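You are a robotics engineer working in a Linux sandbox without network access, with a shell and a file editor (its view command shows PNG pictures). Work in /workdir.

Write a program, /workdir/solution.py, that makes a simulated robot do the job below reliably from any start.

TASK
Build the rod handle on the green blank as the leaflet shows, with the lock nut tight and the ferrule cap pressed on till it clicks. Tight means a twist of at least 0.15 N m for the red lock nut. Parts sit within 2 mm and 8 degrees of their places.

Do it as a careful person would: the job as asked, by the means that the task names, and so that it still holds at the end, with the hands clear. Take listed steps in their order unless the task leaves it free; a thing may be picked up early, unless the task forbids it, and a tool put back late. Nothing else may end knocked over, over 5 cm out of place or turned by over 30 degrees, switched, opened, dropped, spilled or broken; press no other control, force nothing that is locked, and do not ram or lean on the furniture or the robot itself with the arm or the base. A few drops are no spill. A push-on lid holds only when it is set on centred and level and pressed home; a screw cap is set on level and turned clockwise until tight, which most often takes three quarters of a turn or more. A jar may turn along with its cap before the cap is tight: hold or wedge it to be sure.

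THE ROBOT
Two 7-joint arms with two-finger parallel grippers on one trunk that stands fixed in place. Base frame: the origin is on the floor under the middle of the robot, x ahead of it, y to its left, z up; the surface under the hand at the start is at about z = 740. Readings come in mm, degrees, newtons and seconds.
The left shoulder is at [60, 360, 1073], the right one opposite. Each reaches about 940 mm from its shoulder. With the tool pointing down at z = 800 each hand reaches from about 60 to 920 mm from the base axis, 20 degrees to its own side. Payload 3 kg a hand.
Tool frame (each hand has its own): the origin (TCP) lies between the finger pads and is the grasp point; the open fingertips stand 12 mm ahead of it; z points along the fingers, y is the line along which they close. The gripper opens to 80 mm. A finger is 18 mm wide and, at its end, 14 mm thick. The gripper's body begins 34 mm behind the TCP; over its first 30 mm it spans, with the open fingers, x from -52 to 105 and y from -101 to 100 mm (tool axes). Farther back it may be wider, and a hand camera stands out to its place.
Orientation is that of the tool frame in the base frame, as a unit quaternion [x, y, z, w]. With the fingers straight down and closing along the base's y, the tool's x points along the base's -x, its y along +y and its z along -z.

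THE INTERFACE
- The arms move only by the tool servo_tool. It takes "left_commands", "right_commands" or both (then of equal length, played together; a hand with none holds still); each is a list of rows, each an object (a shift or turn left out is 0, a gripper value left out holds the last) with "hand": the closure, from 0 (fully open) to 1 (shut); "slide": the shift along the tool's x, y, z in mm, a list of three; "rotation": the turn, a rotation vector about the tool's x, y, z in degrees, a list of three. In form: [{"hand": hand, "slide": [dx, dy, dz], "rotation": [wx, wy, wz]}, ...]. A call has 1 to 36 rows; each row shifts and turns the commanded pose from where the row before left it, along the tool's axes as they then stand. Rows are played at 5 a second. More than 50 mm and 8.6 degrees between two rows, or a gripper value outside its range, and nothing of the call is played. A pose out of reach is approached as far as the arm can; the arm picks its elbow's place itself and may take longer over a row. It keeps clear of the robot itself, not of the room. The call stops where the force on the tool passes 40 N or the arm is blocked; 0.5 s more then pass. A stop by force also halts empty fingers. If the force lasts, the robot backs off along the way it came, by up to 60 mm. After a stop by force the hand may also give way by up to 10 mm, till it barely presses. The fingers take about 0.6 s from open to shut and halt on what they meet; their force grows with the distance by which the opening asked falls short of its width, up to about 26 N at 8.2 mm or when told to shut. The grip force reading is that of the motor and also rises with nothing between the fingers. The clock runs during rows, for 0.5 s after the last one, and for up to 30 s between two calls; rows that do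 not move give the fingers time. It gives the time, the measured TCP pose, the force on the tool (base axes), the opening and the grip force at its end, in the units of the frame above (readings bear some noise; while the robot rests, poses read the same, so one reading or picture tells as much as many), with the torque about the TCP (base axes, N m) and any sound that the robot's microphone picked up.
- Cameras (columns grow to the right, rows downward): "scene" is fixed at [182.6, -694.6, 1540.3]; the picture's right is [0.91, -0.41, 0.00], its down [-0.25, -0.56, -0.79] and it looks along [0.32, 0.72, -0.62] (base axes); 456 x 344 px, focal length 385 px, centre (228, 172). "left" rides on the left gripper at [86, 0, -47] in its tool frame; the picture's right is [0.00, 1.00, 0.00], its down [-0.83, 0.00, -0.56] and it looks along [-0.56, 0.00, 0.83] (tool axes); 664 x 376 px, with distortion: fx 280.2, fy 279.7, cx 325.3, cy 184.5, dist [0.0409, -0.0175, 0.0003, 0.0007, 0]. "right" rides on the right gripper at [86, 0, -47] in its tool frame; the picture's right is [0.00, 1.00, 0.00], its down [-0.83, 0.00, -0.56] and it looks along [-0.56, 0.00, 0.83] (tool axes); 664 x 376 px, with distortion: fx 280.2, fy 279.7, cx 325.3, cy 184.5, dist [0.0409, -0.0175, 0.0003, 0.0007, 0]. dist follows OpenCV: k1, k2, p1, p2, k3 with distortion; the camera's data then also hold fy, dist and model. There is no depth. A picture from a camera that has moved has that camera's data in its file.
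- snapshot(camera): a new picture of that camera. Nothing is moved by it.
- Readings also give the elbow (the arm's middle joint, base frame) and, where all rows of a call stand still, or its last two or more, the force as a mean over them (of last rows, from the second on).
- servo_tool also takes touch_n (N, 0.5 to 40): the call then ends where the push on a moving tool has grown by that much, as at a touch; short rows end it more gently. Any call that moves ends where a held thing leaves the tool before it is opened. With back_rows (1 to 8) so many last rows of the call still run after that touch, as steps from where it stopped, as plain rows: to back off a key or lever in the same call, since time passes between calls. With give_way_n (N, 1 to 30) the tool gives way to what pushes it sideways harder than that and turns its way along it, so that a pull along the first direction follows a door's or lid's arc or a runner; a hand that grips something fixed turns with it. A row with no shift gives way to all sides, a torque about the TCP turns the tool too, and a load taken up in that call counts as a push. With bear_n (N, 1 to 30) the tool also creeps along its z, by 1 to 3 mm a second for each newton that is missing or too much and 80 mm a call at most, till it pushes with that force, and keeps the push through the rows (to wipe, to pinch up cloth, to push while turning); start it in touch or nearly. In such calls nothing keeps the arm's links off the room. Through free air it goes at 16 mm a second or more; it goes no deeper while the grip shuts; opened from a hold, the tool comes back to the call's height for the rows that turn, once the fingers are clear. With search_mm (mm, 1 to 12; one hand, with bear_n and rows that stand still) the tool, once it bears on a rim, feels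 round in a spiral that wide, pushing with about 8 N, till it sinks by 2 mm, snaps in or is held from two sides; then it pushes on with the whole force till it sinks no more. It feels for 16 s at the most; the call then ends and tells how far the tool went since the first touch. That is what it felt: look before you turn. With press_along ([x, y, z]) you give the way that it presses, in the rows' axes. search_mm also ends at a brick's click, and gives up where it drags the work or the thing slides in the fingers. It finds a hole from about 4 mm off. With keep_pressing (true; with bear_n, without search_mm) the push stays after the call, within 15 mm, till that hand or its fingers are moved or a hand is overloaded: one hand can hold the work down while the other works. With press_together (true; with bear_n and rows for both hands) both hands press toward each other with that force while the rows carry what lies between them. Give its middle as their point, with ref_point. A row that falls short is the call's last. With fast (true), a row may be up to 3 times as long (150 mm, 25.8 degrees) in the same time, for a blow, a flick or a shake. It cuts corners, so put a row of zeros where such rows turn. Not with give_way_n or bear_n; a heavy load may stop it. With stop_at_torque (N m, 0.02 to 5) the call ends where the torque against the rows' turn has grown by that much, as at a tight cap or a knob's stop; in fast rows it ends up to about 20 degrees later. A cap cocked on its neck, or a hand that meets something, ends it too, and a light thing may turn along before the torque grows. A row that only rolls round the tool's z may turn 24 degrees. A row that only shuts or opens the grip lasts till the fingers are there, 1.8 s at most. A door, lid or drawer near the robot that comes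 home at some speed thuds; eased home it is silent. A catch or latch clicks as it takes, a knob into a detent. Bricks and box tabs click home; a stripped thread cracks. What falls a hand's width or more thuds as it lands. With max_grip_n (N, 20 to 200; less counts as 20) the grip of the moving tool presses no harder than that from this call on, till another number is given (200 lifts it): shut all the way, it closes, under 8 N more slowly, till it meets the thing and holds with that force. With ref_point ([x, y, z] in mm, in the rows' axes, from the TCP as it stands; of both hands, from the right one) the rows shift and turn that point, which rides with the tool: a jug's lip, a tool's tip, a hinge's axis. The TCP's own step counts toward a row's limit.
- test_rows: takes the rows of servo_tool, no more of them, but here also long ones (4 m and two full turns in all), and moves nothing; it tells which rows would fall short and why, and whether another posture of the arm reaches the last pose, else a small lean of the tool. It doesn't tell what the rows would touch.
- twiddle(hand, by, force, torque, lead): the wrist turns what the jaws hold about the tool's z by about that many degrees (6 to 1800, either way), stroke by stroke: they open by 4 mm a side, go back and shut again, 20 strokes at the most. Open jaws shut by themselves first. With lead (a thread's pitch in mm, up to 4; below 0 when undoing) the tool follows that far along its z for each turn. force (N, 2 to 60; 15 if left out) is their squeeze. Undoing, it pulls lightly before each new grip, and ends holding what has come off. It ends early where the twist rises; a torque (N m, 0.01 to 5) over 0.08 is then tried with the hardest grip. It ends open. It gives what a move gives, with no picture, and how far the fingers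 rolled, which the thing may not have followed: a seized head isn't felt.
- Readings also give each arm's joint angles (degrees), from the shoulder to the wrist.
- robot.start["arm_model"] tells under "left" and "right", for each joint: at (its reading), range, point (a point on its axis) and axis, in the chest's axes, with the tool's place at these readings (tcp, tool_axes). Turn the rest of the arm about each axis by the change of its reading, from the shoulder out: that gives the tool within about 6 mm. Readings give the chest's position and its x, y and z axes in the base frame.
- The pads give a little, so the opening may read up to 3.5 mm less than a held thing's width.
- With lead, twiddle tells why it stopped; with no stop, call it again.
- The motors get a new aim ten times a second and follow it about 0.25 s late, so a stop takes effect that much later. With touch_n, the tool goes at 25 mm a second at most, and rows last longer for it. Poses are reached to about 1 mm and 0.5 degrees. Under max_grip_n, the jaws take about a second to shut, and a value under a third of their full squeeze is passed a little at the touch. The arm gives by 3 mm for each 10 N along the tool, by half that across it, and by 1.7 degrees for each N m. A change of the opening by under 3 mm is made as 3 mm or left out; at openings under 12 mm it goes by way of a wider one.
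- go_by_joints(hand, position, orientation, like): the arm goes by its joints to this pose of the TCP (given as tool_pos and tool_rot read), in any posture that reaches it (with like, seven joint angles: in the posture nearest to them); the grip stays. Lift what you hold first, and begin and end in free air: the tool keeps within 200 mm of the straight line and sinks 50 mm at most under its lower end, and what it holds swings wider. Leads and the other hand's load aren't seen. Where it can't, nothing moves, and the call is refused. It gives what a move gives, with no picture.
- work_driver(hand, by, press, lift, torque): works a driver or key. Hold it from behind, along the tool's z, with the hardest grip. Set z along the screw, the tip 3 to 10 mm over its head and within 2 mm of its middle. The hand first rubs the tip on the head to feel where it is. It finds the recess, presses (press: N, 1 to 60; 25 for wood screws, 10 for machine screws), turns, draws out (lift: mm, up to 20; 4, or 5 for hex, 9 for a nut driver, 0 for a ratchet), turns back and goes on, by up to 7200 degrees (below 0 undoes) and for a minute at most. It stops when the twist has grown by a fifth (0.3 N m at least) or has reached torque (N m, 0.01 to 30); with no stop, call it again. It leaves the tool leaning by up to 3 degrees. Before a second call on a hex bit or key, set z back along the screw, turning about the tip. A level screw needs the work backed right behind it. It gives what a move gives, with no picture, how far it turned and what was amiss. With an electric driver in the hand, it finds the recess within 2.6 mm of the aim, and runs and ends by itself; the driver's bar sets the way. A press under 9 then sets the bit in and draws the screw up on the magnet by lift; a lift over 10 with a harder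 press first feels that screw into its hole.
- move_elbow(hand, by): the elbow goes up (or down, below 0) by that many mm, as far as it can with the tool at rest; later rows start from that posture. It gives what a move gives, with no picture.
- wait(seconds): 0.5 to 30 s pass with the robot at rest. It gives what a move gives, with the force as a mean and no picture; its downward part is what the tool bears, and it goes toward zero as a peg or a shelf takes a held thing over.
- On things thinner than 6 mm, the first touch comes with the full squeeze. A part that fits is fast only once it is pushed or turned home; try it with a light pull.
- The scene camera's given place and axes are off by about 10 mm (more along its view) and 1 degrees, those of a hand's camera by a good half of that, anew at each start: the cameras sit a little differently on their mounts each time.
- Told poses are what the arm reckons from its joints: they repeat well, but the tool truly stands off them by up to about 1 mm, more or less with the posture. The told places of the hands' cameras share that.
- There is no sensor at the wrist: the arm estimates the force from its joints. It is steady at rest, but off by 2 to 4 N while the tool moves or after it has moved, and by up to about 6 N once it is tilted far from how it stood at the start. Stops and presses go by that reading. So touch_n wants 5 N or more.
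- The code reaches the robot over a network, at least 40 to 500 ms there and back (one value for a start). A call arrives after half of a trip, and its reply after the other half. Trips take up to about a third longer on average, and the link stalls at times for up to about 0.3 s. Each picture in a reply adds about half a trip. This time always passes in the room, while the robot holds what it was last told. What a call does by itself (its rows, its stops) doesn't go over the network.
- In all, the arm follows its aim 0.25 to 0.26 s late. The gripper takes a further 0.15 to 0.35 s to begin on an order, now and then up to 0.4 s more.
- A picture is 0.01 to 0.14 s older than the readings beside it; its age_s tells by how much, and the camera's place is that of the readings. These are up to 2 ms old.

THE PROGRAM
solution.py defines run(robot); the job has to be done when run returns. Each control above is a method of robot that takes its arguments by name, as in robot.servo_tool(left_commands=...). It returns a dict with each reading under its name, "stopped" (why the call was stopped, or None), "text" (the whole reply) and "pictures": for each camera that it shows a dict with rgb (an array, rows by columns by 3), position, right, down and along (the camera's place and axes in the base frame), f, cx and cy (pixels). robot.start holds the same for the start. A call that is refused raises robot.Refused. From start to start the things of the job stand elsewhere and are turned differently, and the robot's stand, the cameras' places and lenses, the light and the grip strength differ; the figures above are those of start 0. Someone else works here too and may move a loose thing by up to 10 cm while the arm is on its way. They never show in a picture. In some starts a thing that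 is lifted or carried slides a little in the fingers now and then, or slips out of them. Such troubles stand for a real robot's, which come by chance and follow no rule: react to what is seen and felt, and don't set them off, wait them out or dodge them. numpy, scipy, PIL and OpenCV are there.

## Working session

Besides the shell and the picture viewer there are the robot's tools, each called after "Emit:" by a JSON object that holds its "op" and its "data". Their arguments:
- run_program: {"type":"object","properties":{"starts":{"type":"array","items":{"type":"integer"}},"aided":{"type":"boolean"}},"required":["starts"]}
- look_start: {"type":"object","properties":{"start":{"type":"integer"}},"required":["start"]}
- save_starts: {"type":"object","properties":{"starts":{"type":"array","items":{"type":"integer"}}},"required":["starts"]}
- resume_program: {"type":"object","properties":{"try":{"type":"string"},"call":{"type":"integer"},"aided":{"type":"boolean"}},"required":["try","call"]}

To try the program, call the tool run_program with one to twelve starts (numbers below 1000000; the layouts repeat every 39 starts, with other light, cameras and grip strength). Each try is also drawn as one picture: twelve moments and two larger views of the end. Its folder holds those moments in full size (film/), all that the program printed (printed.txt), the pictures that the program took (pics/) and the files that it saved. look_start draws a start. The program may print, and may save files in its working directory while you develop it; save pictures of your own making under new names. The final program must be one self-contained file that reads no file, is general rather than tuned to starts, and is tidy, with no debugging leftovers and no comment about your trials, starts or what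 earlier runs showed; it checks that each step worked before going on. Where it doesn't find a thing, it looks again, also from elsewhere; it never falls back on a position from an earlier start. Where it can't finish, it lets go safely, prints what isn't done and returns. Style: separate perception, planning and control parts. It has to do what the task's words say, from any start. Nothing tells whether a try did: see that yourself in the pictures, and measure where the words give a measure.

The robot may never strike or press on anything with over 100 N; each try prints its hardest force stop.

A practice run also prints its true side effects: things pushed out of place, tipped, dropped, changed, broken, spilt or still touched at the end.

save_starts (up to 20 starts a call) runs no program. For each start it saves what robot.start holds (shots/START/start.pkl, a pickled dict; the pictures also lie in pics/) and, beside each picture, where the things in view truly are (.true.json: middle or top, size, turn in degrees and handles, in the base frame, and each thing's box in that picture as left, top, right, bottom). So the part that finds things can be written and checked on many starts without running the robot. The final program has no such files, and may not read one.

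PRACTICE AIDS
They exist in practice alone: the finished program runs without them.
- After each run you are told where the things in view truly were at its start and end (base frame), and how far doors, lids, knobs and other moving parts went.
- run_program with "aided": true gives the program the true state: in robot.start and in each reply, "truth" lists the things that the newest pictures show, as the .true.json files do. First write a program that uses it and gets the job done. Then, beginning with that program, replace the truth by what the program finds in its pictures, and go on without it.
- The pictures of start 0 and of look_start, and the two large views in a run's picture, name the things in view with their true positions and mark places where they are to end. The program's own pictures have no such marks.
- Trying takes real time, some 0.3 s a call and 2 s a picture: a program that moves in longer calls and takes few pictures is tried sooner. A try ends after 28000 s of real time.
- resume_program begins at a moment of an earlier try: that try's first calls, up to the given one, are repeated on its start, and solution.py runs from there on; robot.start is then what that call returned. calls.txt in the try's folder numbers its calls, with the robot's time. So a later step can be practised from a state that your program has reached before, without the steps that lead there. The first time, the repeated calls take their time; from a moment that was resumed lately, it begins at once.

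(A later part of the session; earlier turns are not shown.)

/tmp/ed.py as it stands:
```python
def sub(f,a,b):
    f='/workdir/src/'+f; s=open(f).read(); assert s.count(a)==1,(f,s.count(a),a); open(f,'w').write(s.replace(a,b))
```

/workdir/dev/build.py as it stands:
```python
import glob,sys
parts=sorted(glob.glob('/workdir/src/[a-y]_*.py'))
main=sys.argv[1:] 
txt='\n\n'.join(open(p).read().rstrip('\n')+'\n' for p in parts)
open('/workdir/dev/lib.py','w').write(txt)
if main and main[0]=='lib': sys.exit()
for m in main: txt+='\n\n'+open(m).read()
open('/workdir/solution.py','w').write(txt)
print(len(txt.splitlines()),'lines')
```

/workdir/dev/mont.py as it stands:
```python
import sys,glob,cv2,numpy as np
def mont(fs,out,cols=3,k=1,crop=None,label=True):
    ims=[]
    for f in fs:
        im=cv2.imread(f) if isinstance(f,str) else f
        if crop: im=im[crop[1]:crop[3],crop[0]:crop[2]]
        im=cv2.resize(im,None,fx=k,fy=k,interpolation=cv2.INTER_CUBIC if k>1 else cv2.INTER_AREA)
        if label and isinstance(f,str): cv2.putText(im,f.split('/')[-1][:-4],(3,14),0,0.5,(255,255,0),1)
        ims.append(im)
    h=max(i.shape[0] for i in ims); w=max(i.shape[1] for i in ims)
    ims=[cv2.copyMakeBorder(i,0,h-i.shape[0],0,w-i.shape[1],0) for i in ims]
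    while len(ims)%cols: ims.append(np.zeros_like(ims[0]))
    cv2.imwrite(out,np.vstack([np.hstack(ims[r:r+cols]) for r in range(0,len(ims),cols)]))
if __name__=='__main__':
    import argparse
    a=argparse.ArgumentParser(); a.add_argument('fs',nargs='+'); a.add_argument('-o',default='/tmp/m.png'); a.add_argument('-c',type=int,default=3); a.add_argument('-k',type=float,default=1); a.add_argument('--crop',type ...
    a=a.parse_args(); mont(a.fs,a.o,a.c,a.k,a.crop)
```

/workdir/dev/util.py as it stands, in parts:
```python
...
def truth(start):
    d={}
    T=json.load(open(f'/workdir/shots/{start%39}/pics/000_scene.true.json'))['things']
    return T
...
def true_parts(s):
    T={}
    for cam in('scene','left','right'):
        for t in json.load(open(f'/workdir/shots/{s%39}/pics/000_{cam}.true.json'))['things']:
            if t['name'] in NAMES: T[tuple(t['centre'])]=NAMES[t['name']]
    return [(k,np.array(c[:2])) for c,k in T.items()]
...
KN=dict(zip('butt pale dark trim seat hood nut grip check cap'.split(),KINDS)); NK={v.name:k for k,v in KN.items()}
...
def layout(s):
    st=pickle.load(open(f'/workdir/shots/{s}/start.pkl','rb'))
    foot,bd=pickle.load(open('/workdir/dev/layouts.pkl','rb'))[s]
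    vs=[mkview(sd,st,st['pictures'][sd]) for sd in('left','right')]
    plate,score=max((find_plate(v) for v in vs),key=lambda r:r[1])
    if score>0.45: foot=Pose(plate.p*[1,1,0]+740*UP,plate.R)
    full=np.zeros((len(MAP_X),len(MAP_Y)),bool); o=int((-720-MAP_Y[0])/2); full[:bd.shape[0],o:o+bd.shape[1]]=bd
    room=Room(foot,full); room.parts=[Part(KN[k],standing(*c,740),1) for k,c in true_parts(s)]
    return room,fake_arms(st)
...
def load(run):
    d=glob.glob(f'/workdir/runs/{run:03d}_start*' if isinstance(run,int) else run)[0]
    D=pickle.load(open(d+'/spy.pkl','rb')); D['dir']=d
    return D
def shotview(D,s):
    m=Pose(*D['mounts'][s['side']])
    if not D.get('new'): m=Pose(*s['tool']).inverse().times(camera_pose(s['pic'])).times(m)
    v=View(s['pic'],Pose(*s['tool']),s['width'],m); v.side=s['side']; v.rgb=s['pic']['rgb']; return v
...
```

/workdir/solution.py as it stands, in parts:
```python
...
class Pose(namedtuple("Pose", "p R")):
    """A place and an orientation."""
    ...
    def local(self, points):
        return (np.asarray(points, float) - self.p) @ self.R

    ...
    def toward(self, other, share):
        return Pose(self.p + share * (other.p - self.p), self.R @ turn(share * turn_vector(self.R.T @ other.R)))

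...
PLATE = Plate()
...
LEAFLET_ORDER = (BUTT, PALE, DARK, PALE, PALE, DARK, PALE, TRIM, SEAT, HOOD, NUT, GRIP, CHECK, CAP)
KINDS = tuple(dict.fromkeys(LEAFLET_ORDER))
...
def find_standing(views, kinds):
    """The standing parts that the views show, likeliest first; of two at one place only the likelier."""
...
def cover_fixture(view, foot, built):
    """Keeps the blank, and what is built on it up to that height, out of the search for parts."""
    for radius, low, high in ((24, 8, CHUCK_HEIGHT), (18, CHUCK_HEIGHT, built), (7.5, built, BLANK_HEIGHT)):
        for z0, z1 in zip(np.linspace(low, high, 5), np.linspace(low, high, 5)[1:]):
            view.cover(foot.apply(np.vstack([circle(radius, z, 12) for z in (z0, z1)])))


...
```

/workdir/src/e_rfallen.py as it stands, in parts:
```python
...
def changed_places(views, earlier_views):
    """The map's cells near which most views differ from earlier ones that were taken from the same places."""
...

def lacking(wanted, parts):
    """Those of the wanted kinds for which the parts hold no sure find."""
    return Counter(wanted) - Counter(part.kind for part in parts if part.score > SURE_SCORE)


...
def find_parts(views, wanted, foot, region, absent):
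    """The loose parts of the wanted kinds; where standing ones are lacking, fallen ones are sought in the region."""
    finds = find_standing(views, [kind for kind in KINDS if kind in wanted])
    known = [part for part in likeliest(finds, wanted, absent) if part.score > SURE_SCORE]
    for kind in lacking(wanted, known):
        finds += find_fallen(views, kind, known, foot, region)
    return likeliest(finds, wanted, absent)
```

```bash
cd /workdir; for s in 433 444; do echo == $s; grep -n -A9 "DROP" runs/041_start$s/notes.txt | grep -v "^--" | grep -E "DROP|parts|seen|grip \[|set down|lead-in|MISHAP [^d]" | cut -c1-210; done
```

```text
== 433
9:[62] DROP rubber butt ring [-61.6   9.1   9.5] [([601.0, -122.0, 754.0], 21)]
11-[70] parts 14 of 14 [] []
12-[73]    lead-in [0.2] 0.5352148
14-[77]    seen 0 [ 3.6 -1.2  5.9] 0.60
16-[81]    seen 0 [0.3 0.2 0. ] 0.59
18-[86]    grip [-0.4  0.1 -0.4] 30.8
97:[322] DROP sliding hood [  2.  -59.8   9.5] [([666.0, -192.0, 752.0], 26)]
99-[330] parts 5 of 5 [] []
101-[333]    seen 0 [-0.8  1.1  0.7] 0.61
103-[338]    grip [-0.   0.9  0.4] 26.2
104-[342]    set down (0,) [520.    0.  755.5] (165, 8) [ 0.1 -0.3 -0.6] None
105-[352] parts 5 of 5 [] []
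117:[386] DROP red lock nut [-58.9 -34.3   9.5] [([602.0, -164.0, 752.0], 24)]
119-[395] parts 4 of 4 [] [('red lock nut', 0, array([ 600.4, -164.3,  746.5]), 0.41)]
121-[398]    seen 0 [ 1.1 -0.2  5. ] 0.82
123-[403]    seen 0 [2.1 0.2 0. ] 0.80
125-[408]    grip [0.1 0.2 0.3] 26.9
126-[412]    set down (0,) [520.   0. 757.] (-15, 24) [ 0.  -0.3  0.1] None
142:[665] DROP tapered fore grip [-59.6  32.2   9.5] [([599.0, -98.0, 762.0], 25)]
144-[673] parts 3 of 3 [] [('tapered fore grip', 0, array([592.6, -97.2, 757. ]), 0.39)]
146-[676]    seen 0 [ 6.1 -1.   4.1] 0.37
148-[680]    seen 0 [-0.   0.1  0. ] 0.35
150-[685]    grip [0.1 0.  0.2] 23.1
151-[689]    set down (0,) [520.    0.  762.6] (-15, 28) [ 0.1 -0.4  0.6] None
164:[733] DROP winding check [-59.6 -29.3   9.5] []
166-[741] parts 2 of 2 [] []
168-[744]    seen 0 [ 0.3 -0.2  0. ] 0.55
170-[749]    grip [0.1 0.1 0.5] 21.0
180:[775] DROP yellow ferrule cap [-38.5 -58.3   9.5] []
182-[784] parts 1 of 1 [] [('yellow ferrule cap', 180, array([ 604.9, -224.4,  749. ]), 0.43)]
186-[787]    seen 180 [0.7 1.2 0. ] 0.63
188-[792]    grip [ 0.1 -0.3 -0.4] 17.8
189-[793] MISHAP the right arm was stopped on its way up: stopped in row 6 (right hand): the held thing left the tool; the commanded pose is now the measured one
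== 444
9:[62] DROP rubber butt ring [ -8.7 -59.6   9.5] [([606.0, 58.0, 755.0], 23)]
11-[70] parts 14 of 14 ['yellow ferrule cap'] [('yellow ferrule cap', 0, array([454.8,  61.3, 749. ]), 0.37)]
12-[77] parts 14 of 14 [] []
14-[80]    seen 0 [-0.6  0.5  0. ] 0.69
16-[85]    grip [ 0.5 -0.2 -0.2] 30.9
17-[89]    set down (0,) [360. 140. 757.] (180, 24) [ 0.9 -0.1  0.2] None
18-[99] parts 14 of 14 ['yellow ferrule cap'] [('yellow ferrule cap', 0, array([454.9,  60.8, 749. ]), 0.32)]
39:[167] DROP dark cork ring [59.7 41.5  9.5] [([676.0, 161.0, 752.0], 25)]
41-[175] parts 12 of 12 ['yellow ferrule cap'] [('dark cork ring', 0, array([680.4, 159.8, 746.4]), 0.42), ('yellow ferrule cap', 0, array([454.9,  61.2, 749. ]), 0.38)]
42-[182] parts 12 of 12 [] [('dark cork ring', 0, array([681.2, 158.9, 746.4]), 0.41)]
44-[185]    seen 0 [0.9 0.4 0. ] 0.68
46-[190]    grip [-0.3 -0.6 -0.3] 30.9
54:[216] DROP pale cork ring [-62.3   7.2   9.5] [([551.0, 127.0, 752.0], 21)]
56-[224] parts 11 of 11 ['yellow ferrule cap'] [('pale cork ring', 0, array([551.9, 126.2, 746.4]), 0.45), ('dark cork ring', 0, array([681. , 159.9, 746.4]), 0.41), ('yellow ferrule cap', 0, array([454.6,  61.
57-[232] parts 11 of 11 [] []
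59-[235]    seen 0 [0.7 0.3 0. ] 0.68
61-[240]    grip [0.1 0.6 0.8] 31.4
69:[266] DROP pale cork ring [-25.6  57.4   9.5] [([590.0, 182.0, 752.0], 23)]
71-[274] parts 10 of 10 [] [('dark cork ring', 0, array([681. , 159.8, 746.4]), 0.4), ('yellow ferrule cap', 0, array([454.9,  61. , 749. ]), 0.39)]
73-[277]    seen 0 [-0.2  0.7  5. ] 0.71
75-[282]    seen 0 [2.  0.1 1.1] 0.59
77-[287]    grip [-0.   0.   0.5] 31.2
78-[291]    set down (0,) [360.  140.  756.4] (-30, 16) [ 1.1 -0.3  0.6] None
116:[426] DROP pale cork ring [-63.4  15.6   9.5] [([552.0, 135.0, 752.0], 21)]
118-[434] parts 8 of 8 [] [('yellow ferrule cap', 0, array([455. ,  61.2, 749. ]), 0.38)]
119-[434] MISHAP no pale cork ring was found within reach
120-[441] parts 8 of 8 ['yellow ferrule cap'] [('yellow ferrule cap', 0, array([454.9,  61. , 749. ]), 0.35)]
121-[449] parts 8 of 8 [] []
122-[449] MISHAP no pale cork ring was found within reach
123-[457] parts 8 of 8 ['yellow ferrule cap'] [('yellow ferrule cap', 0, array([455.6,  61.2, 749. ]), 0.36)]
124-[464] parts 8 of 8 [] []
125-[464] MISHAP no pale cork ring was found within reach
153:[564] DROP gold trim ring [38.7 59.7  9.5] [([651.0, 181.0, 750.0], 24)]
155-[572] parts 7 of 7 [] [('yellow ferrule cap', 0, array([454.9,  61.2, 749. ]), 0.38)]
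157-[575]    seen 0 [ 0.3 -0.6  0.9] 0.65
159-[580]    grip [ 0.4  0.2 -0.2] 29.1
160-[584]    set down (0,) [360.  140.  757.3] (-30, 32) [0.4 0.3 1.3] None
161-[595] parts 7 of 7 [] [('gold trim ring', 0, array([358.4, 141.4, 744. ]), 0.39), ('yellow ferrule cap', 0, array([454.8,  60.8, 749. ]), 0.38)]
180:[650] DROP sliding hood [37.1 60.9  9.5] [([652.0, 185.0, 751.0], 21)]
182-[658] parts 5 of 5 [] [('yellow ferrule cap', 0, array([454.9,  61.1, 749. ]), 0.39)]
184-[661]    seen 0 [-0.1 -2.1  0.8] 0.57
186-[666]    grip [ 0.2 -0.1 -0.2] 26.0
187-[670]    set down (0,) [360. 140. 757.] (-30, 24) [-0.2  0.3 -0.7] None
188-[680] parts 5 of 5 ['yellow ferrule cap'] [('yellow ferrule cap', 0, array([455. ,  61.4, 749. ]), 0.32)]
189-[687] parts 5 of 5 [] []
201:[721] DROP red lock nut [-32.8 -60.2   9.5] [([582.0, 56.0, 751.0], 23)]
203-[729] parts 4 of 4 [] [('yellow ferrule cap', 0, array([454.9,  61.3, 749. ]), 0.39)]
205-[732]    seen 0 [-0.3 -0.2  0. ] 0.78
207-[737]    grip [ 0.4 -0.1 -0.1] 27.3
208-[741]    set down (0,) [ 500. -120.  757.] (75, 24) [0.1 0.1 0.3] None
209-[752] parts 4 of 4 ['yellow ferrule cap'] [('yellow ferrule cap', 0, array([454.9,  61.1, 749. ]), 0.33)]
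210-[759] parts 4 of 4 [] []
225:[974] DROP tapered fore grip [-33.4  62.3   9.5] [([581.0, 189.0, 761.0], 21)]
227-[982] parts 3 of 3 ['yellow ferrule cap'] [('yellow ferrule cap', 0, array([454.9,  61.1, 749. ]), 0.36)]
228-[989] parts 3 of 3 [] [('tapered fore grip', 0, array([581.6, 193.8, 757. ]), 0.4)]
230-[992]    seen 0 [-0.3 -5.6  0. ] 0.33
232-[995] MISHAP the tapered fore grip was no longer there
233-[1004] parts 3 of 3 ['yellow ferrule cap'] [('tapered fore grip', 0, array([581.6, 193.8, 757. ]), 0.42), ('yellow ferrule cap', 0, array([454.9,  61. , 749. ]), 0.35)]
234-[1012] parts 3 of 3 [] [('tapered fore grip', 0, array([581.6, 193.7, 757. ]), 0.43)]
264:[1099] DROP yellow ferrule cap [-57.4 -40.7   9.5] [([540.0, 76.0, 749.0], 90)]
266-[1107] parts 1 of 1 [] [('yellow ferrule cap', 0, array([539.6,  75.3, 749. ]), 0.39)]
270-[1110]    seen 90 [ 1.9 -0.3  0.4] 0.84
```

```bash
cd /workdir && python3 dev/final.py && cp solution.py dev/solution_v4.py && sed -n '88,135p;225,262p' runs/041_start444/notes.txt | cut -c1-200
```

```text
unused ['_', '__doc__', '__init__', 'run']
undefined []
unused in outline {'eye'}
2221 lines; over 120: 0
[331] dark cork ring 0 left cost 8.9 leeway 2 (-168, 0)
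[332]    seen 0 [-1.2  0.3  0. ] 0.69
[335]    again [-0.7  0.   0. ] 0.60
[337]    grip [0.4 1.1 0.1] 31.4
[341]    set down (0,) [360. 140. 757.] (-90, 24) [ 0.4  0.3 -0. ] None
[351] parts 9 of 9 ['yellow ferrule cap'] [('yellow ferrule cap', 0, array([454.7,  61.1, 749. ]), 0.36)]
[358] parts 9 of 9 [] []
[360] dark cork ring 0 right cost 0.6 leeway 48 (105, 0)
[361]    seen 0 [-0.3  0.6  0. ] 0.68
[364]    again [0.1 0.3 0. ] 0.65
[366]    grip [0.3 0.1 1. ] 31.2
[370]    sag 0.0 tip [ 0.1 -0.2  0. ]
[372]    down [ -0.    0.2 -40.5] 31.2
[377]    inspect 0.0
[377] MISHAP no pale cork ring was found within reach
[386] parts 8 of 8 [] [('pale cork ring', 0, array([593.1, 186.3, 746.4]), 0.4), ('yellow ferrule cap', 0, array([455. ,  61.1, 749. ]), 0.39)]
[388] pale cork ring 0 left cost 5.6 leeway 1 (-90, 0)
[389]    seen 0 [-2.7 -6.1  6. ] 0.73
[392] pale cork ring 0 left cost 7.1 leeway 0 (-90, -12)
[393]    seen 0 [0.  0.3 0. ] 0.71
[396]    again [-0.3 -0.4  0. ] 0.60
[398]    grip [-0.  -0.5 -0.3] 31.2
[402]    set down (0,) [360. 140. 756.] (-90, 12) [0.2 0.2 0.5] None
[412] parts 8 of 8 [] [('yellow ferrule cap', 0, array([455.,  61., 749.]), 0.39)]
[414] pale cork ring 0 right cost 0.6 leeway 47 (105, 0)
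[415]    seen 0 [-0.4  0.8  0. ] 0.63
[418]    again [ 0.  -0.1  0. ] 0.56
[420]    grip [0.2 0.4 0.2] 30.8
[426] DROP pale cork ring [-63.4  15.6   9.5] [([552.0, 135.0, 752.0], 21)]
[426] MISHAP drop
[434] parts 8 of 8 [] [('yellow ferrule cap', 0, array([455. ,  61.2, 749. ]), 0.38)]
[434] MISHAP no pale cork ring was found within reach
[441] parts 8 of 8 ['yellow ferrule cap'] [('yellow ferrule cap', 0, array([454.9,  61. , 749. ]), 0.35)]
[449] parts 8 of 8 [] []
[449] MISHAP no pale cork ring was found within reach
[457] parts 8 of 8 ['yellow ferrule cap'] [('yellow ferrule cap', 0, array([455.6,  61.2, 749. ]), 0.36)]
[464] parts 8 of 8 [] []
[464] MISHAP no pale cork ring was found within reach
[471] parts 8 of 8 ['yellow ferrule cap'] [('yellow ferrule cap', 0, array([454.8,  61.3, 749. ]), 0.34)]
[480] parts 8 of 8 [] []
[482] pale cork ring 0 right cost 14.1 leeway 0 (180, 56)
[483]    seen 0 [-0.2  0.3  5. ] 0.75
[487] pale cork ring 0 left cost 6.2 leeway 1 (0, -4)
[488]    seen 0 [ 1.9 -0.1  1.1] 0.67
[491]    again [-0.1  0.   0. ] 0.55
[493]    grip [-0.6 -0.4  0.2] 31.2
[497]    set down (0,) [360.  140.  756.8] (0, 20) [ 0.1 -0.6 -0.5] None
[507] parts 8 of 8 [] [('yellow ferrule cap', 0, array([454.9,  61. , 749. ]), 0.38)]
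[974] DROP tapered fore grip [-33.4  62.3   9.5] [([581.0, 189.0, 761.0], 21)]
[974] MISHAP drop
[982] parts 3 of 3 ['yellow ferrule cap'] [('yellow ferrule cap', 0, array([454.9,  61.1, 749. ]), 0.36)]
[989] parts 3 of 3 [] [('tapered fore grip', 0, array([581.6, 193.8, 757. ]), 0.4)]
[991] tapered fore grip 0 left cost 1.3 leeway 9 (-90, 0)
[992]    seen 0 [-0.3 -5.6  0. ] 0.33
[995]    again [-0.2  0.4  0. ] 0.22
[995] MISHAP the tapered fore grip was no longer there
[1004] parts 3 of 3 ['yellow ferrule cap'] [('tapered fore grip', 0, array([581.6, 193.8, 757. ]), 0.42), ('yellow ferrule cap', 0, array([454.9,  61. , 749. ]), 0.35)]
[1012] parts 3 of 3 [] [('tapered fore grip', 0, array([581.6, 193.7, 757. ]), 0.43)]
[1014] tapered fore grip 0 left cost 5.7 leeway 10 (90, 44)
[1015]    seen 0 [-0.1 -4.1  3.4] 0.58
[1018] tapered fore grip 0 left cost 5.0 leeway 10 (-90, -32)
[1019]    seen 0 [ 0.  -0.7  0.5] 0.43
[1022]    again [-0.  -0.5  0. ] 0.37
[1024]    grip [-0.1  0.6  0.3] 21.6
[1028]    set down (0,) [360.  -20.  762.7] (180, -8) [-0.4  0.4  0.2] None
[1038] parts 3 of 3 ['yellow ferrule cap'] [('yellow ferrule cap', 0, array([455. ,  60.9, 749. ]), 0.34)]
[1045] parts 3 of 3 [] []
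[1047] tapered fore grip 0 left cost 0.5 leeway 80 (0, 0)
[1048]    seen 0 [ 0.5 -0.1  0. ] 0.62
[1051]    again [-0.2  0.1  0. ] 0.63
[1053]    grip [-0.1  0.3 -0.1] 25.8
[1057]    sag 0.0 tip [0.2 0.7 0. ]
[1059]    down [  0.8   0.2 -47.3] 25.8
[1064]    inspect 0.0
[1067] winding check 0 left cost 0.2 leeway 56 (45, 0)
[1068]    seen 0 [0.8 0.5 0. ] 0.59
[1071]    again [0.5 0.7 0. ] 0.43
[1073]    grip [-0.1  0.2  0.7] 21.1
[1077]    sag -1.0 tip [0.1 0.3 0. ]
[1079]    down [  0.4   0.2 -33.3] 21.1
[1084]    inspect 0.0
[1087] yellow ferrule cap 0 left cost 0.1 leeway 84 (30, 0)
[1088]    hole 0 0.07165171
[1088]    hole 180 0.1906974
[1088]    seen 0 [0.6 0.3 0. ] 0.67
[1091]    again [0.8 0.4 0. ] 0.58
```

```bash
cd /workdir && cat > /tmp/e2.py <<'EOF'
import sys; sys.path.insert(0,'/tmp')
from ed import sub
sub('e_rfallen.py','''def lacking(wanted, parts):
''','''def clear_of_plate(part, foot):
    """Whether the plate leaves a part room to stand on the table where it seems to."""
    beyond = np.maximum(np.abs(foot.local(part.middle)[:2]) - PLATE.half, 0)
    return np.linalg.norm(beyond) > part.kind.shape.radius - 2


def lacking(wanted, parts):
''')
sub('e_rfallen.py','''    finds = find_standing(views, [kind for kind in KINDS if kind in wanted])
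''','''    finds = find_standing(views, [kind for kind in KINDS if kind in wanted])
    finds = [part for part in finds if clear_of_plate(part, foot)]
''')
EOF
python3 /tmp/e2.py && python3 dev/build.py lib && cat > /tmp/l3.py <<'EOF'
from util import *
L=pickle.load(open('/workdir/dev/layouts.pkl','rb')); g=[]
for s in range(39):
    foot=L[s][0]
    for k,c in true_parts(s):
        b=np.maximum(np.abs(c-foot.p[:2])-PLATE.half,0); g.append((round(float(np.linalg.norm(b)-KN[k].shape.radius),1),s,k))
print(sorted(g)[:6])
D=load('/workdir/runs/041_start444'); foot=Pose(*D['feet']['left']).toward(Pose(*D['feet']['right']),0.5)
S=[s for s in D['shots'] if s['tag']=='survey']
first=[shotview(D,s) for s in S[:4]]
for a,b,built,w in ((426,434,26+18+5*12.7,LEAFLET_ORDER[6:]),):
    sv=[shotview(D,s) for s in S if a<s['call']<=b]
    for x in sv+first: cover_fixture(x,foot,built)
    for p in find_parts(sv,w,foot,changed_places(sv,first),[]): print(p.kind.name,p.middle,p.leans,round(p.score,2))
EOF
timeout 50 dev/py /tmp/l3.py; python3 dev/final.py && cp solution.py dev/solution_v4.py
```

```text
[(-11.9, 26, 'seat'), (-5.2, 13, 'butt'), (-3.7, 31, 'hood'), (4.6, 18, 'dark'), (9.4, 1, 'trim'), (11.2, 35, 'butt')]
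red lock nut [ 591.04 -145.72  746.5 ] False 0.81
sliding hood [782.77  79.07 746.5 ] False 0.74
gold trim ring [750.11 274.16 744.  ] False 0.74
tapered fore grip [402.74 -30.71 757.  ] False 0.73
pale cork ring [552.71 135.1  751.34] True 0.65
reel seat [699.61  19.29 777.  ] False 0.63
winding check [615.26 -44.85 744.5 ] False 0.58
yellow ferrule cap [454.96  61.19 749.  ] False 0.38
unused ['_', '__doc__', '__init__', 'run']
undefined []
unused in outline {'eye'}
2228 lines; over 120: 0
```

```bash
cd /workdir && cat > /tmp/l4.py <<'EOF'
from util import *
g=[]
print({t['name'] for t in truth(0)})
for s in range(39):
    room,_=layout(s)
    for p in room.parts:
        b=np.maximum(np.abs(room.foot.local(p.middle)[:2])-PLATE.half,0); g.append((round(float(np.linalg.norm(b)-p.kind.shape.radius),1),s,NK[p.kind.name],np.round(room.foot.local(p.middle)[:2])))
for x in sorted(g,key=lambda x:x[0])[:8]: print(x)
EOF
timeout 100 dev/py /tmp/l4.py
```

```text
{'sliding hood', 'rubber butt ring', 'gold trim ring', 'red lock nut', 'dark cork ring', 'winding check', 'tapered fore grip', 'yellow ferrule cap', 'pale cork ring', 'reel seat'}
(-5.5, 13, 'butt', array([-55.,  66.]))
(0.7, 31, 'hood', array([64., 65.]))
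(3.4, 8, 'pale', array([-74.,  51.]))
(4.2, 38, 'pale', array([-66.,  71.]))
(6.2, 5, 'hood', array([ 74., -51.]))
(6.5, 26, 'cap', array([ 71., -11.]))
(9.2, 1, 'trim', array([-77., -65.]))
(13.3, 37, 'hood', array([ 82., -56.]))
```

```bash
cd /workdir && cat > /tmp/l5.py <<'EOF'
from util import *
import os,re
seen={}
for d in sorted(glob.glob('/workdir/runs/0[1-4]*_start*')):
    s=int(d.split('start')[1])%39
    if s in seen or s not in (13,31,8,38,5,26,1) or not os.path.exists(d+'/spy.pkl'): continue
    D=pickle.load(open(d+'/spy.pkl','rb'))
    if len(D.get('feet',{}))<2: continue
    foot=Pose(*D['feet']['left']); seen[s]=1
    print(s,foot.p,sorted((round(float(np.linalg.norm(np.maximum(np.abs(foot.local([*c,740])[:2])-PLATE.half,0))-KN[k].shape.radius),1),k) for k,c in true_parts(s))[:2])
EOF
timeout 100 dev/py /tmp/l5.py
```

```text
1 [ 615.98 -179.79  740.  ] [(11.3, 'trim'), (17.0, 'check')]
5 [664.49  70.84 740.  ] [(17.3, 'hood'), (46.8, 'dark')]
13 [665.38 -28.23 740.  ] [(5.4, 'butt'), (34.1, 'dark')]
8 [615.63  70.12 740.  ] [(7.1, 'pale'), (36.1, 'butt')]
26 [614.92  70.32 740.  ] [(11.6, 'seat'), (19.9, 'cap')]
31 [714.49 -80.08 740.  ] [(5.9, 'hood'), (25.3, 'seat')]
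38 [715.09  20.2  740.  ] [(9.0, 'pale'), (32.5, 'butt')]
```

Emit:
{"op": "run_program", "data": {"starts": [520]}}

```text
start 520: the program ran to its end; ended at 983 s after 520 calls; force stops 0; side effects: none; picture: runs/042_start520/film.png
truly, at the start (base frame, mm): rubber butt ring middle [608.0, 49.0, 749.0], turned -114.0 degrees; pale cork ring middle [770.0, 254.0, 746.0], turned -165.0 degrees; dark cork ring middle [736.0, 74.0, 746.0], turned -154.0 degrees; pale cork ring middle [789.0, -66.0, 746.0], turned 22.0 degrees; pale cork ring middle [465.0, 50.0, 746.0], turned -107.0 degrees; dark cork ring middle [729.0, -148.0, 746.0], turned 142.0 degrees; pale cork ring middle [490.0, -93.0, 746.0], turned -113.0 degrees; gold trim ring middle [779.0, 175.0, 744.0], turned 75.0 degrees; reel seat middle [528.0, -38.0, 777.0], turned -32.0 degrees; sliding hood middle [572.0, 181.0, 747.0], turned 25.0 degrees; tapered fore grip middle [700.0, 128.0, 757.0], turned -97.0 degrees; winding check middle [682.0, -272.0, 744.0], turned 176.0 degrees; red lock nut middle [563.0, -148.0, 746.0], turned 167.0 degrees; yellow ferrule cap middle [614.0, -142.0, 749.0], turned -37.0 degrees
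truly, at the end (base frame, mm): rubber butt ring middle [665.0, -30.0, 775.0], turned -115.0 degrees; pale cork ring middle [665.0, -30.0, 815.0], turned -165.0 degrees; dark cork ring middle [665.0, -29.0, 803.0], turned -120.0 degrees; pale cork ring middle [665.0, -30.0, 853.0], turned 45.0 degrees; pale cork ring middle [665.0, -30.0, 790.0], turned -152.0 degrees; dark cork ring middle [665.0, -30.0, 841.0], turned 98.0 degrees; pale cork ring middle [665.0, -30.0, 828.0], turned -82.0 degrees; gold trim ring middle [665.0, -30.0, 864.0], turned 74.0 degrees; reel seat middle [665.0, -30.0, 905.0], turned -76.0 degrees; sliding hood middle [665.0, -30.0, 916.0], turned -45.0 degrees; tapered fore grip middle [665.0, -30.0, 959.0], turned -104.0 degrees; winding check middle [665.0, -30.0, 980.0], turned -179.0 degrees; red lock nut middle [665.0, -30.0, 929.0], turned 132.0 degrees; yellow ferrule cap middle [665.0, -30.0, 1008.0], turned -23.0 degrees
The lock nut is down its thread and stands a twist of 0.24 N m.
The handle is built, the lock nut is tight and the cap has clicked.
```

```bash
cd /workdir; cmp solution.py dev/solution_v4.py && echo same
```

```text
same
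```

View /workdir/runs/042_start520/film.png

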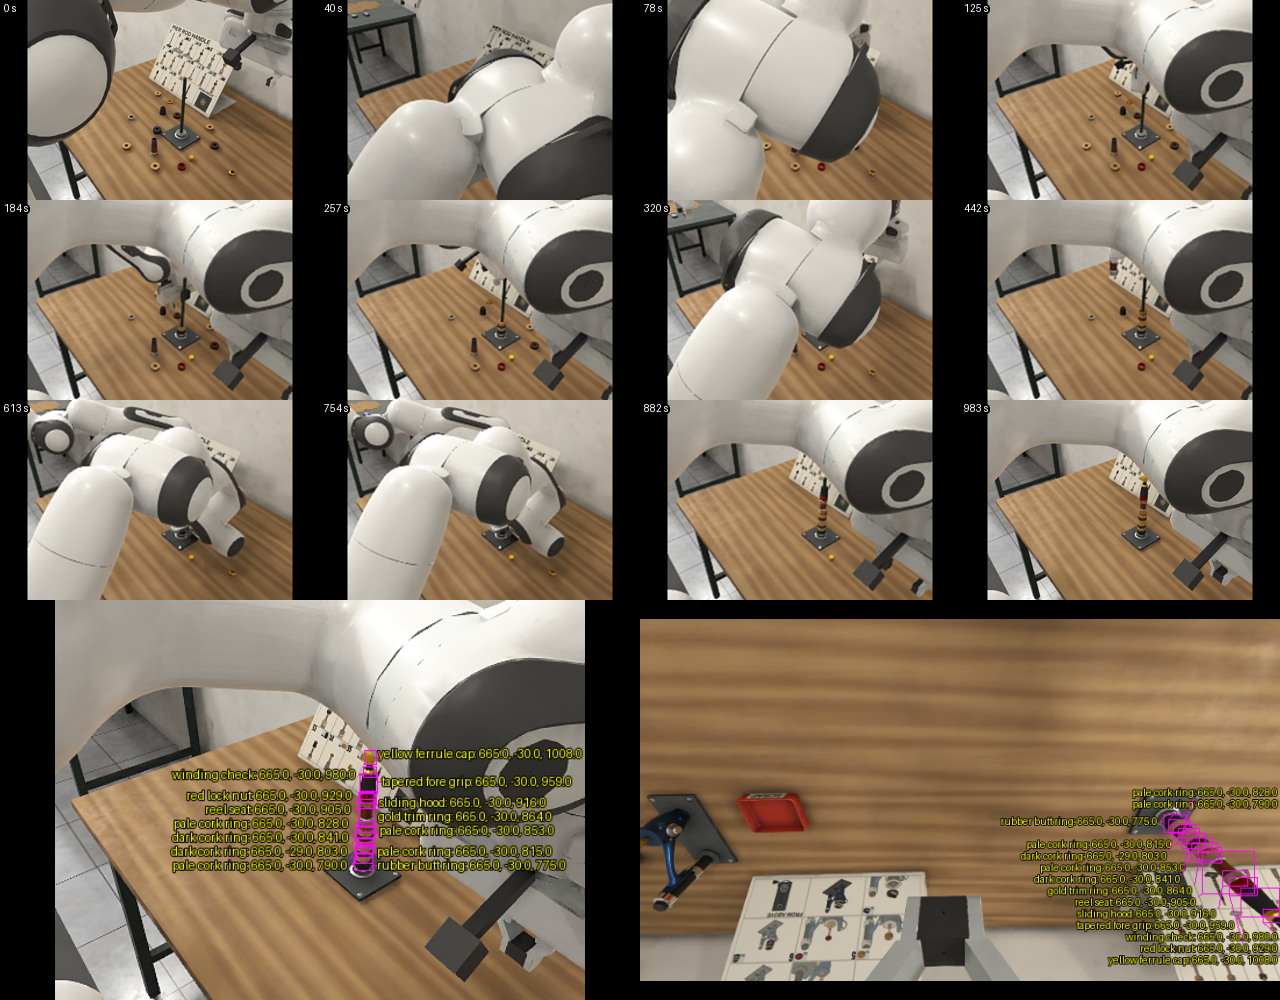

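Emit:
{"op": "run_program", "data": {"starts": [507,508,510,515,533,538]}}

```text
start 507: the program ran to its end; ended at 1094 s after 524 calls; force stops 0; side effects: none; picture: runs/043_start507/film.png
truly, at the start (base frame, mm): rubber butt ring middle [424.0, -51.0, 749.0], turned -91.0 degrees; pale cork ring middle [451.0, 101.0, 746.0], turned 86.0 degrees; dark cork ring middle [563.0, 177.0, 746.0], turned 121.0 degrees; pale cork ring middle [702.0, -81.0, 746.0], turned 82.0 degrees; pale cork ring middle [510.0, 88.0, 746.0], turned 62.0 degrees; dark cork ring middle [670.0, 249.0, 746.0], turned 157.0 degrees; pale cork ring middle [502.0, 164.0, 746.0], turned 72.0 degrees; gold trim ring middle [592.0, 252.0, 744.0], turned 75.0 degrees; reel seat middle [619.0, -104.0, 777.0], turned 100.0 degrees; sliding hood middle [607.0, -332.0, 747.0], turned 135.0 degrees; tapered fore grip middle [708.0, 162.0, 757.0], turned -8.0 degrees; winding check middle [463.0, -126.0, 744.0], turned -70.0 degrees; red lock nut middle [354.0, -178.0, 746.0], turned 3.0 degrees; yellow ferrule cap middle [567.0, -70.0, 749.0], turned 73.0 degrees; leaflet middle [863.0, 320.0, 873.0], turned -90.0 degrees
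truly, at the end (base frame, mm): rubber butt ring middle [615.0, 20.0, 775.0], turned -17.0 degrees; pale cork ring middle [615.0, 20.0, 815.0], turned 55.0 degrees; dark cork ring middle [615.0, 20.0, 803.0], turned 120.0 degrees; pale cork ring middle [615.0, 20.0, 853.0], turned 37.0 degrees; pale cork ring middle [615.0, 20.0, 790.0], turned 46.0 degrees; dark cork ring middle [615.0, 20.0, 841.0], turned 146.0 degrees; pale cork ring middle [615.0, 20.0, 828.0], turned 51.0 degrees; gold trim ring middle [615.0, 20.0, 864.0], turned 27.0 degrees; reel seat middle [615.0, 19.0, 905.0], turned 15.0 degrees; sliding hood middle [615.0, 19.0, 916.0], turned -37.0 degrees; tapered fore grip middle [615.0, 20.0, 959.0], turned -38.0 degrees; winding check middle [615.0, 20.0, 980.0], turned -56.0 degrees; red lock nut middle [615.0, 19.0, 929.0], turned -24.0 degrees; yellow ferrule cap middle [615.0, 20.0, 1008.0], turned 90.0 degrees
The lock nut is down its thread and stands a twist of 0.19 N m.
The handle is built, the lock nut is tight and the cap has clicked.

start 508: the program ran to its end; ended at 1019 s after 546 calls; force stops 0; side effects: none; picture: runs/043_start508/film.png
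truly, at the start (base frame, mm): rubber butt ring middle [636.0, 23.0, 749.0], turned 65.0 degrees; pale cork ring middle [519.0, -95.0, 746.0], turned -16.0 degrees; dark cork ring middle [524.0, 29.0, 746.0], turned 153.0 degrees; pale cork ring middle [392.0, -11.0, 746.0], turned 25.0 degrees; pale cork ring middle [688.0, -50.0, 746.0], turned 78.0 degrees; dark cork ring middle [427.0, -142.0, 746.0], turned 30.0 degrees; pale cork ring middle [748.0, -166.0, 746.0], turned 55.0 degrees; gold trim ring middle [538.0, -247.0, 744.0], turned -148.0 degrees; reel seat middle [531.0, -356.0, 777.0], turned 107.0 degrees; sliding hood middle [611.0, -60.0, 747.0], turned 116.0 degrees; tapered fore grip middle [478.0, -442.0, 757.0], turned -155.0 degrees; winding check middle [698.0, -241.0, 744.0], turned 40.0 degrees; red lock nut middle [742.0, -83.0, 746.0], turned -178.0 degrees; yellow ferrule cap middle [561.0, -440.0, 749.0], turned 36.0 degrees
truly, at the end (base frame, mm): rubber butt ring middle [615.0, -180.0, 775.0], turned 21.0 degrees; pale cork ring middle [615.0, -180.0, 790.0], turned -29.0 degrees; dark cork ring middle [615.0, -180.0, 803.0], turned 146.0 degrees; pale cork ring middle [615.0, -180.0, 815.0], turned 10.0 degrees; pale cork ring middle [615.0, -179.0, 828.0], turned 93.0 degrees; dark cork ring middle [615.0, -180.0, 841.0], turned -4.0 degrees; pale cork ring middle [616.0, -180.0, 853.0], turned 43.0 degrees; gold trim ring middle [616.0, -180.0, 864.0], turned -150.0 degrees; reel seat middle [615.0, -180.0, 905.0], turned 102.0 degrees; sliding hood middle [615.0, -180.0, 916.0], turned 109.0 degrees; tapered fore grip middle [615.0, -180.0, 959.0], turned -110.0 degrees; winding check middle [615.0, -180.0, 980.0], turned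 -9.0 degrees; red lock nut middle [615.0, -180.0, 929.0], turned 135.0 degrees; yellow ferrule cap middle [615.0, -180.0, 1008.0], turned 36.0 degrees
The lock nut is down its thread and stands a twist of 0.29 N m.
The handle is built, the lock nut is tight and the cap has clicked.

start 510: the program ran to its end; ended at 918 s after 523 calls; force stops 0; side effects: none; picture: runs/043_start510/film.png
truly, at the start (base frame, mm): rubber butt ring middle [722.0, 291.0, 749.0], turned -179.0 degrees; pale cork ring middle [842.0, 166.0, 746.0], turned -146.0 degrees; dark cork ring middle [732.0, 382.0, 746.0], turned 48.0 degrees; pale cork ring middle [752.0, -32.0, 746.0], turned -177.0 degrees; pale cork ring middle [767.0, 494.0, 746.0], turned -77.0 degrees; dark cork ring middle [647.0, 391.0, 746.0], turned 141.0 degrees; pale cork ring middle [658.0, 235.0, 746.0], turned -114.0 degrees; gold trim ring middle [513.0, 302.0, 744.0], turned -130.0 degrees; reel seat middle [664.0, 27.0, 777.0], turned -47.0 degrees; sliding hood middle [718.0, 238.0, 747.0], turned -25.0 degrees; tapered fore grip middle [497.0, 98.0, 757.0], turned -97.0 degrees; winding check middle [564.0, 74.0, 744.0], turned 168.0 degrees; red lock nut middle [602.0, -168.0, 746.0], turned 16.0 degrees; yellow ferrule cap middle [695.0, -153.0, 749.0], turned -116.0 degrees
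truly, at the end (base frame, mm): rubber butt ring middle [715.0, 120.0, 775.0], turned -156.0 degrees; pale cork ring middle [715.0, 120.0, 853.0], turned -116.0 degrees; dark cork ring middle [715.0, 120.0, 803.0], turned 30.0 degrees; pale cork ring middle [715.0, 120.0, 828.0], turned 171.0 degrees; pale cork ring middle [715.0, 121.0, 790.0], turned -108.0 degrees; dark cork ring middle [715.0, 120.0, 841.0], turned 135.0 degrees; pale cork ring middle [715.0, 120.0, 815.0], turned -106.0 degrees; gold trim ring middle [715.0, 120.0, 864.0], turned 167.0 degrees; reel seat middle [715.0, 120.0, 905.0], turned -94.0 degrees; sliding hood middle [715.0, 120.0, 916.0], turned -119.0 degrees; tapered fore grip middle [715.0, 120.0, 959.0], turned -44.0 degrees; winding check middle [715.0, 120.0, 980.0], turned -162.0 degrees; red lock nut middle [715.0, 120.0, 929.0], turned -38.0 degrees; yellow ferrule cap middle [715.0, 120.0, 1008.0], turned -73.0 degrees
The lock nut is down its thread and stands a twist of 0.17 N m.
The handle is built, the lock nut is tight and the cap has clicked.

start 515: the program ran to its end; ended at 973 s after 531 calls; force stops 0; side effects: none; picture: runs/043_start515/film.png
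truly, at the start (base frame, mm): rubber butt ring middle [553.0, -37.0, 749.0], turned -141.0 degrees; pale cork ring middle [663.0, -39.0, 746.0], turned 151.0 degrees; dark cork ring middle [803.0, 65.0, 746.0], turned -79.0 degrees; pale cork ring middle [642.0, 220.0, 746.0], turned -92.0 degrees; pale cork ring middle [565.0, 362.0, 746.0], turned 124.0 degrees; dark cork ring middle [720.0, 294.0, 746.0], turned -24.0 degrees; pale cork ring middle [538.0, 127.0, 746.0], turned 91.0 degrees; gold trim ring middle [623.0, 352.0, 744.0], turned 96.0 degrees; reel seat middle [469.0, 111.0, 777.0], turned -129.0 degrees; sliding hood middle [611.0, -223.0, 747.0], turned -121.0 degrees; tapered fore grip middle [804.0, -140.0, 757.0], turned 69.0 degrees; winding check middle [719.0, 126.0, 744.0], turned -83.0 degrees; red lock nut middle [482.0, 18.0, 746.0], turned -11.0 degrees; yellow ferrule cap middle [641.0, -274.0, 749.0], turned 132.0 degrees
truly, at the end (base frame, mm): rubber butt ring middle [615.0, 70.0, 775.0], turned -126.0 degrees; pale cork ring middle [615.0, 70.0, 854.0], turned 160.0 degrees; dark cork ring middle [615.0, 70.0, 841.0], turned -87.0 degrees; pale cork ring middle [615.0, 71.0, 816.0], turned -102.0 degrees; pale cork ring middle [615.0, 71.0, 828.0], turned 128.0 degrees; dark cork ring middle [615.0, 71.0, 803.0], turned -22.0 degrees; pale cork ring middle [615.0, 70.0, 790.0], turned 76.0 degrees; gold trim ring middle [615.0, 71.0, 864.0], turned 96.0 degrees; reel seat middle [615.0, 70.0, 905.0], turned -139.0 degrees; sliding hood middle [615.0, 70.0, 916.0], turned 164.0 degrees; tapered fore grip middle [615.0, 70.0, 959.0], turned 99.0 degrees; winding check middle [615.0, 70.0, 980.0], turned -23.0 degrees; red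 lock nut middle [615.0, 70.0, 929.0], turned -69.0 degrees
The lock nut is down its thread and stands a twist of 0.31 N m.
The handle is built, the lock nut is tight and the cap has clicked.

start 533: the program ran to its end; ended at 985 s after 541 calls; force stops 0; side effects: none; picture: runs/043_start533/film.png
truly, at the start (base frame, mm): rubber butt ring middle [613.0, 262.0, 749.0], turned 125.0 degrees; pale cork ring middle [374.0, 263.0, 746.0], turned 152.0 degrees; dark cork ring middle [469.0, 230.0, 746.0], turned -165.0 degrees; pale cork ring middle [703.0, -10.0, 746.0], turned 15.0 degrees; pale cork ring middle [473.0, 310.0, 746.0], turned -6.0 degrees; dark cork ring middle [500.0, 165.0, 746.0], turned 86.0 degrees; pale cork ring middle [788.0, 5.0, 746.0], turned 98.0 degrees; gold trim ring middle [545.0, 235.0, 744.0], turned -84.0 degrees; reel seat middle [535.0, 83.0, 777.0], turned 135.0 degrees; sliding hood middle [498.0, -37.0, 747.0], turned 170.0 degrees; tapered fore grip middle [711.0, 241.0, 757.0], turned -45.0 degrees; winding check middle [624.0, -106.0, 744.0], turned 133.0 degrees; red lock nut middle [510.0, -182.0, 746.0], turned -102.0 degrees; yellow ferrule cap middle [699.0, 76.0, 749.0], turned 80.0 degrees
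truly, at the end (base frame, mm): rubber butt ring middle [615.0, 70.0, 775.0], turned 88.0 degrees; pale cork ring middle [615.0, 70.0, 828.0], turned 99.0 degrees; dark cork ring middle [615.0, 70.0, 841.0], turned -149.0 degrees; pale cork ring middle [615.0, 70.0, 815.0], turned 18.0 degrees; pale cork ring middle [615.0, 70.0, 790.0], turned 16.0 degrees; dark cork ring middle [615.0, 70.0, 803.0], turned 43.0 degrees; pale cork ring middle [615.0, 70.0, 853.0], turned 131.0 degrees; gold trim ring middle [615.0, 70.0, 864.0], turned -121.0 degrees; reel seat middle [615.0, 70.0, 905.0], turned 149.0 degrees; sliding hood middle [615.0, 70.0, 916.0], turned 167.0 degrees; tapered fore grip middle [615.0, 70.0, 959.0], turned -45.0 degrees; winding check middle [615.0, 70.0, 980.0], turned 178.0 degrees; red lock nut middle [615.0, 70.0, 929.0], turned -102.0 degrees; yellow ferrule cap middle [615.0, 70.0, 1008.0], turned 66.0 degrees
Putting on the pale cork ring: the right arm was stopped on its way up: stopped in row 4 (right hand): the held thing left the tool; the commanded pose is now the measured one.
The lock nut is down its thread and stands a twist of 0.28 N m.
The handle is built, the lock nut is tight and the cap has clicked.

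start 538: the program ran to its end; ended at 966 s after 532 calls; force stops 0; side effects: none; picture: runs/043_start538/film.png
truly, at the start (base frame, mm): rubber butt ring middle [543.0, -13.0, 749.0], turned 176.0 degrees; pale cork ring middle [809.0, -196.0, 746.0], turned -83.0 degrees; dark cork ring middle [788.0, 267.0, 746.0], turned 109.0 degrees; pale cork ring middle [723.0, 247.0, 746.0], turned 97.0 degrees; pale cork ring middle [718.0, 49.0, 746.0], turned 146.0 degrees; dark cork ring middle [528.0, 67.0, 746.0], turned -9.0 degrees; pale cork ring middle [666.0, -233.0, 746.0], turned 142.0 degrees; gold trim ring middle [765.0, 125.0, 744.0], turned -153.0 degrees; reel seat middle [624.0, -9.0, 777.0], turned -14.0 degrees; sliding hood middle [776.0, -7.0, 747.0], turned -152.0 degrees; tapered fore grip middle [831.0, 4.0, 757.0], turned -93.0 degrees; winding check middle [745.0, -415.0, 744.0], turned 165.0 degrees; red lock nut middle [567.0, -346.0, 746.0], turned -147.0 degrees; yellow ferrule cap middle [708.0, -348.0, 749.0], turned -29.0 degrees
truly, at the end (base frame, mm): rubber butt ring middle [715.0, -80.0, 775.0], turned 166.0 degrees; pale cork ring middle [715.0, -80.0, 828.0], turned -54.0 degrees; dark cork ring middle [715.0, -80.0, 841.0], turned 65.0 degrees; pale cork ring middle [715.0, -80.0, 853.0], turned 97.0 degrees; pale cork ring middle [715.0, -80.0, 815.0], turned 144.0 degrees; dark cork ring middle [715.0, -80.0, 803.0], turned -43.0 degrees; pale cork ring middle [715.0, -79.0, 790.0], turned 168.0 degrees; gold trim ring middle [715.0, -80.0, 864.0], turned -155.0 degrees; reel seat middle [715.0, -79.0, 905.0], turned -34.0 degrees; sliding hood middle [715.0, -79.0, 916.0], turned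 84.0 degrees; tapered fore grip middle [715.0, -79.0, 959.0], turned -109.0 degrees; winding check middle [715.0, -80.0, 980.0], turned 180.0 degrees; red lock nut middle [715.0, -79.0, 929.0], turned -173.0 degrees; yellow ferrule cap middle [715.0, -80.0, 1008.0], turned 1.0 degrees
The lock nut is down its thread and stands a twist of 0.21 N m.
The handle is built, the lock nut is tight and the cap has clicked.
```

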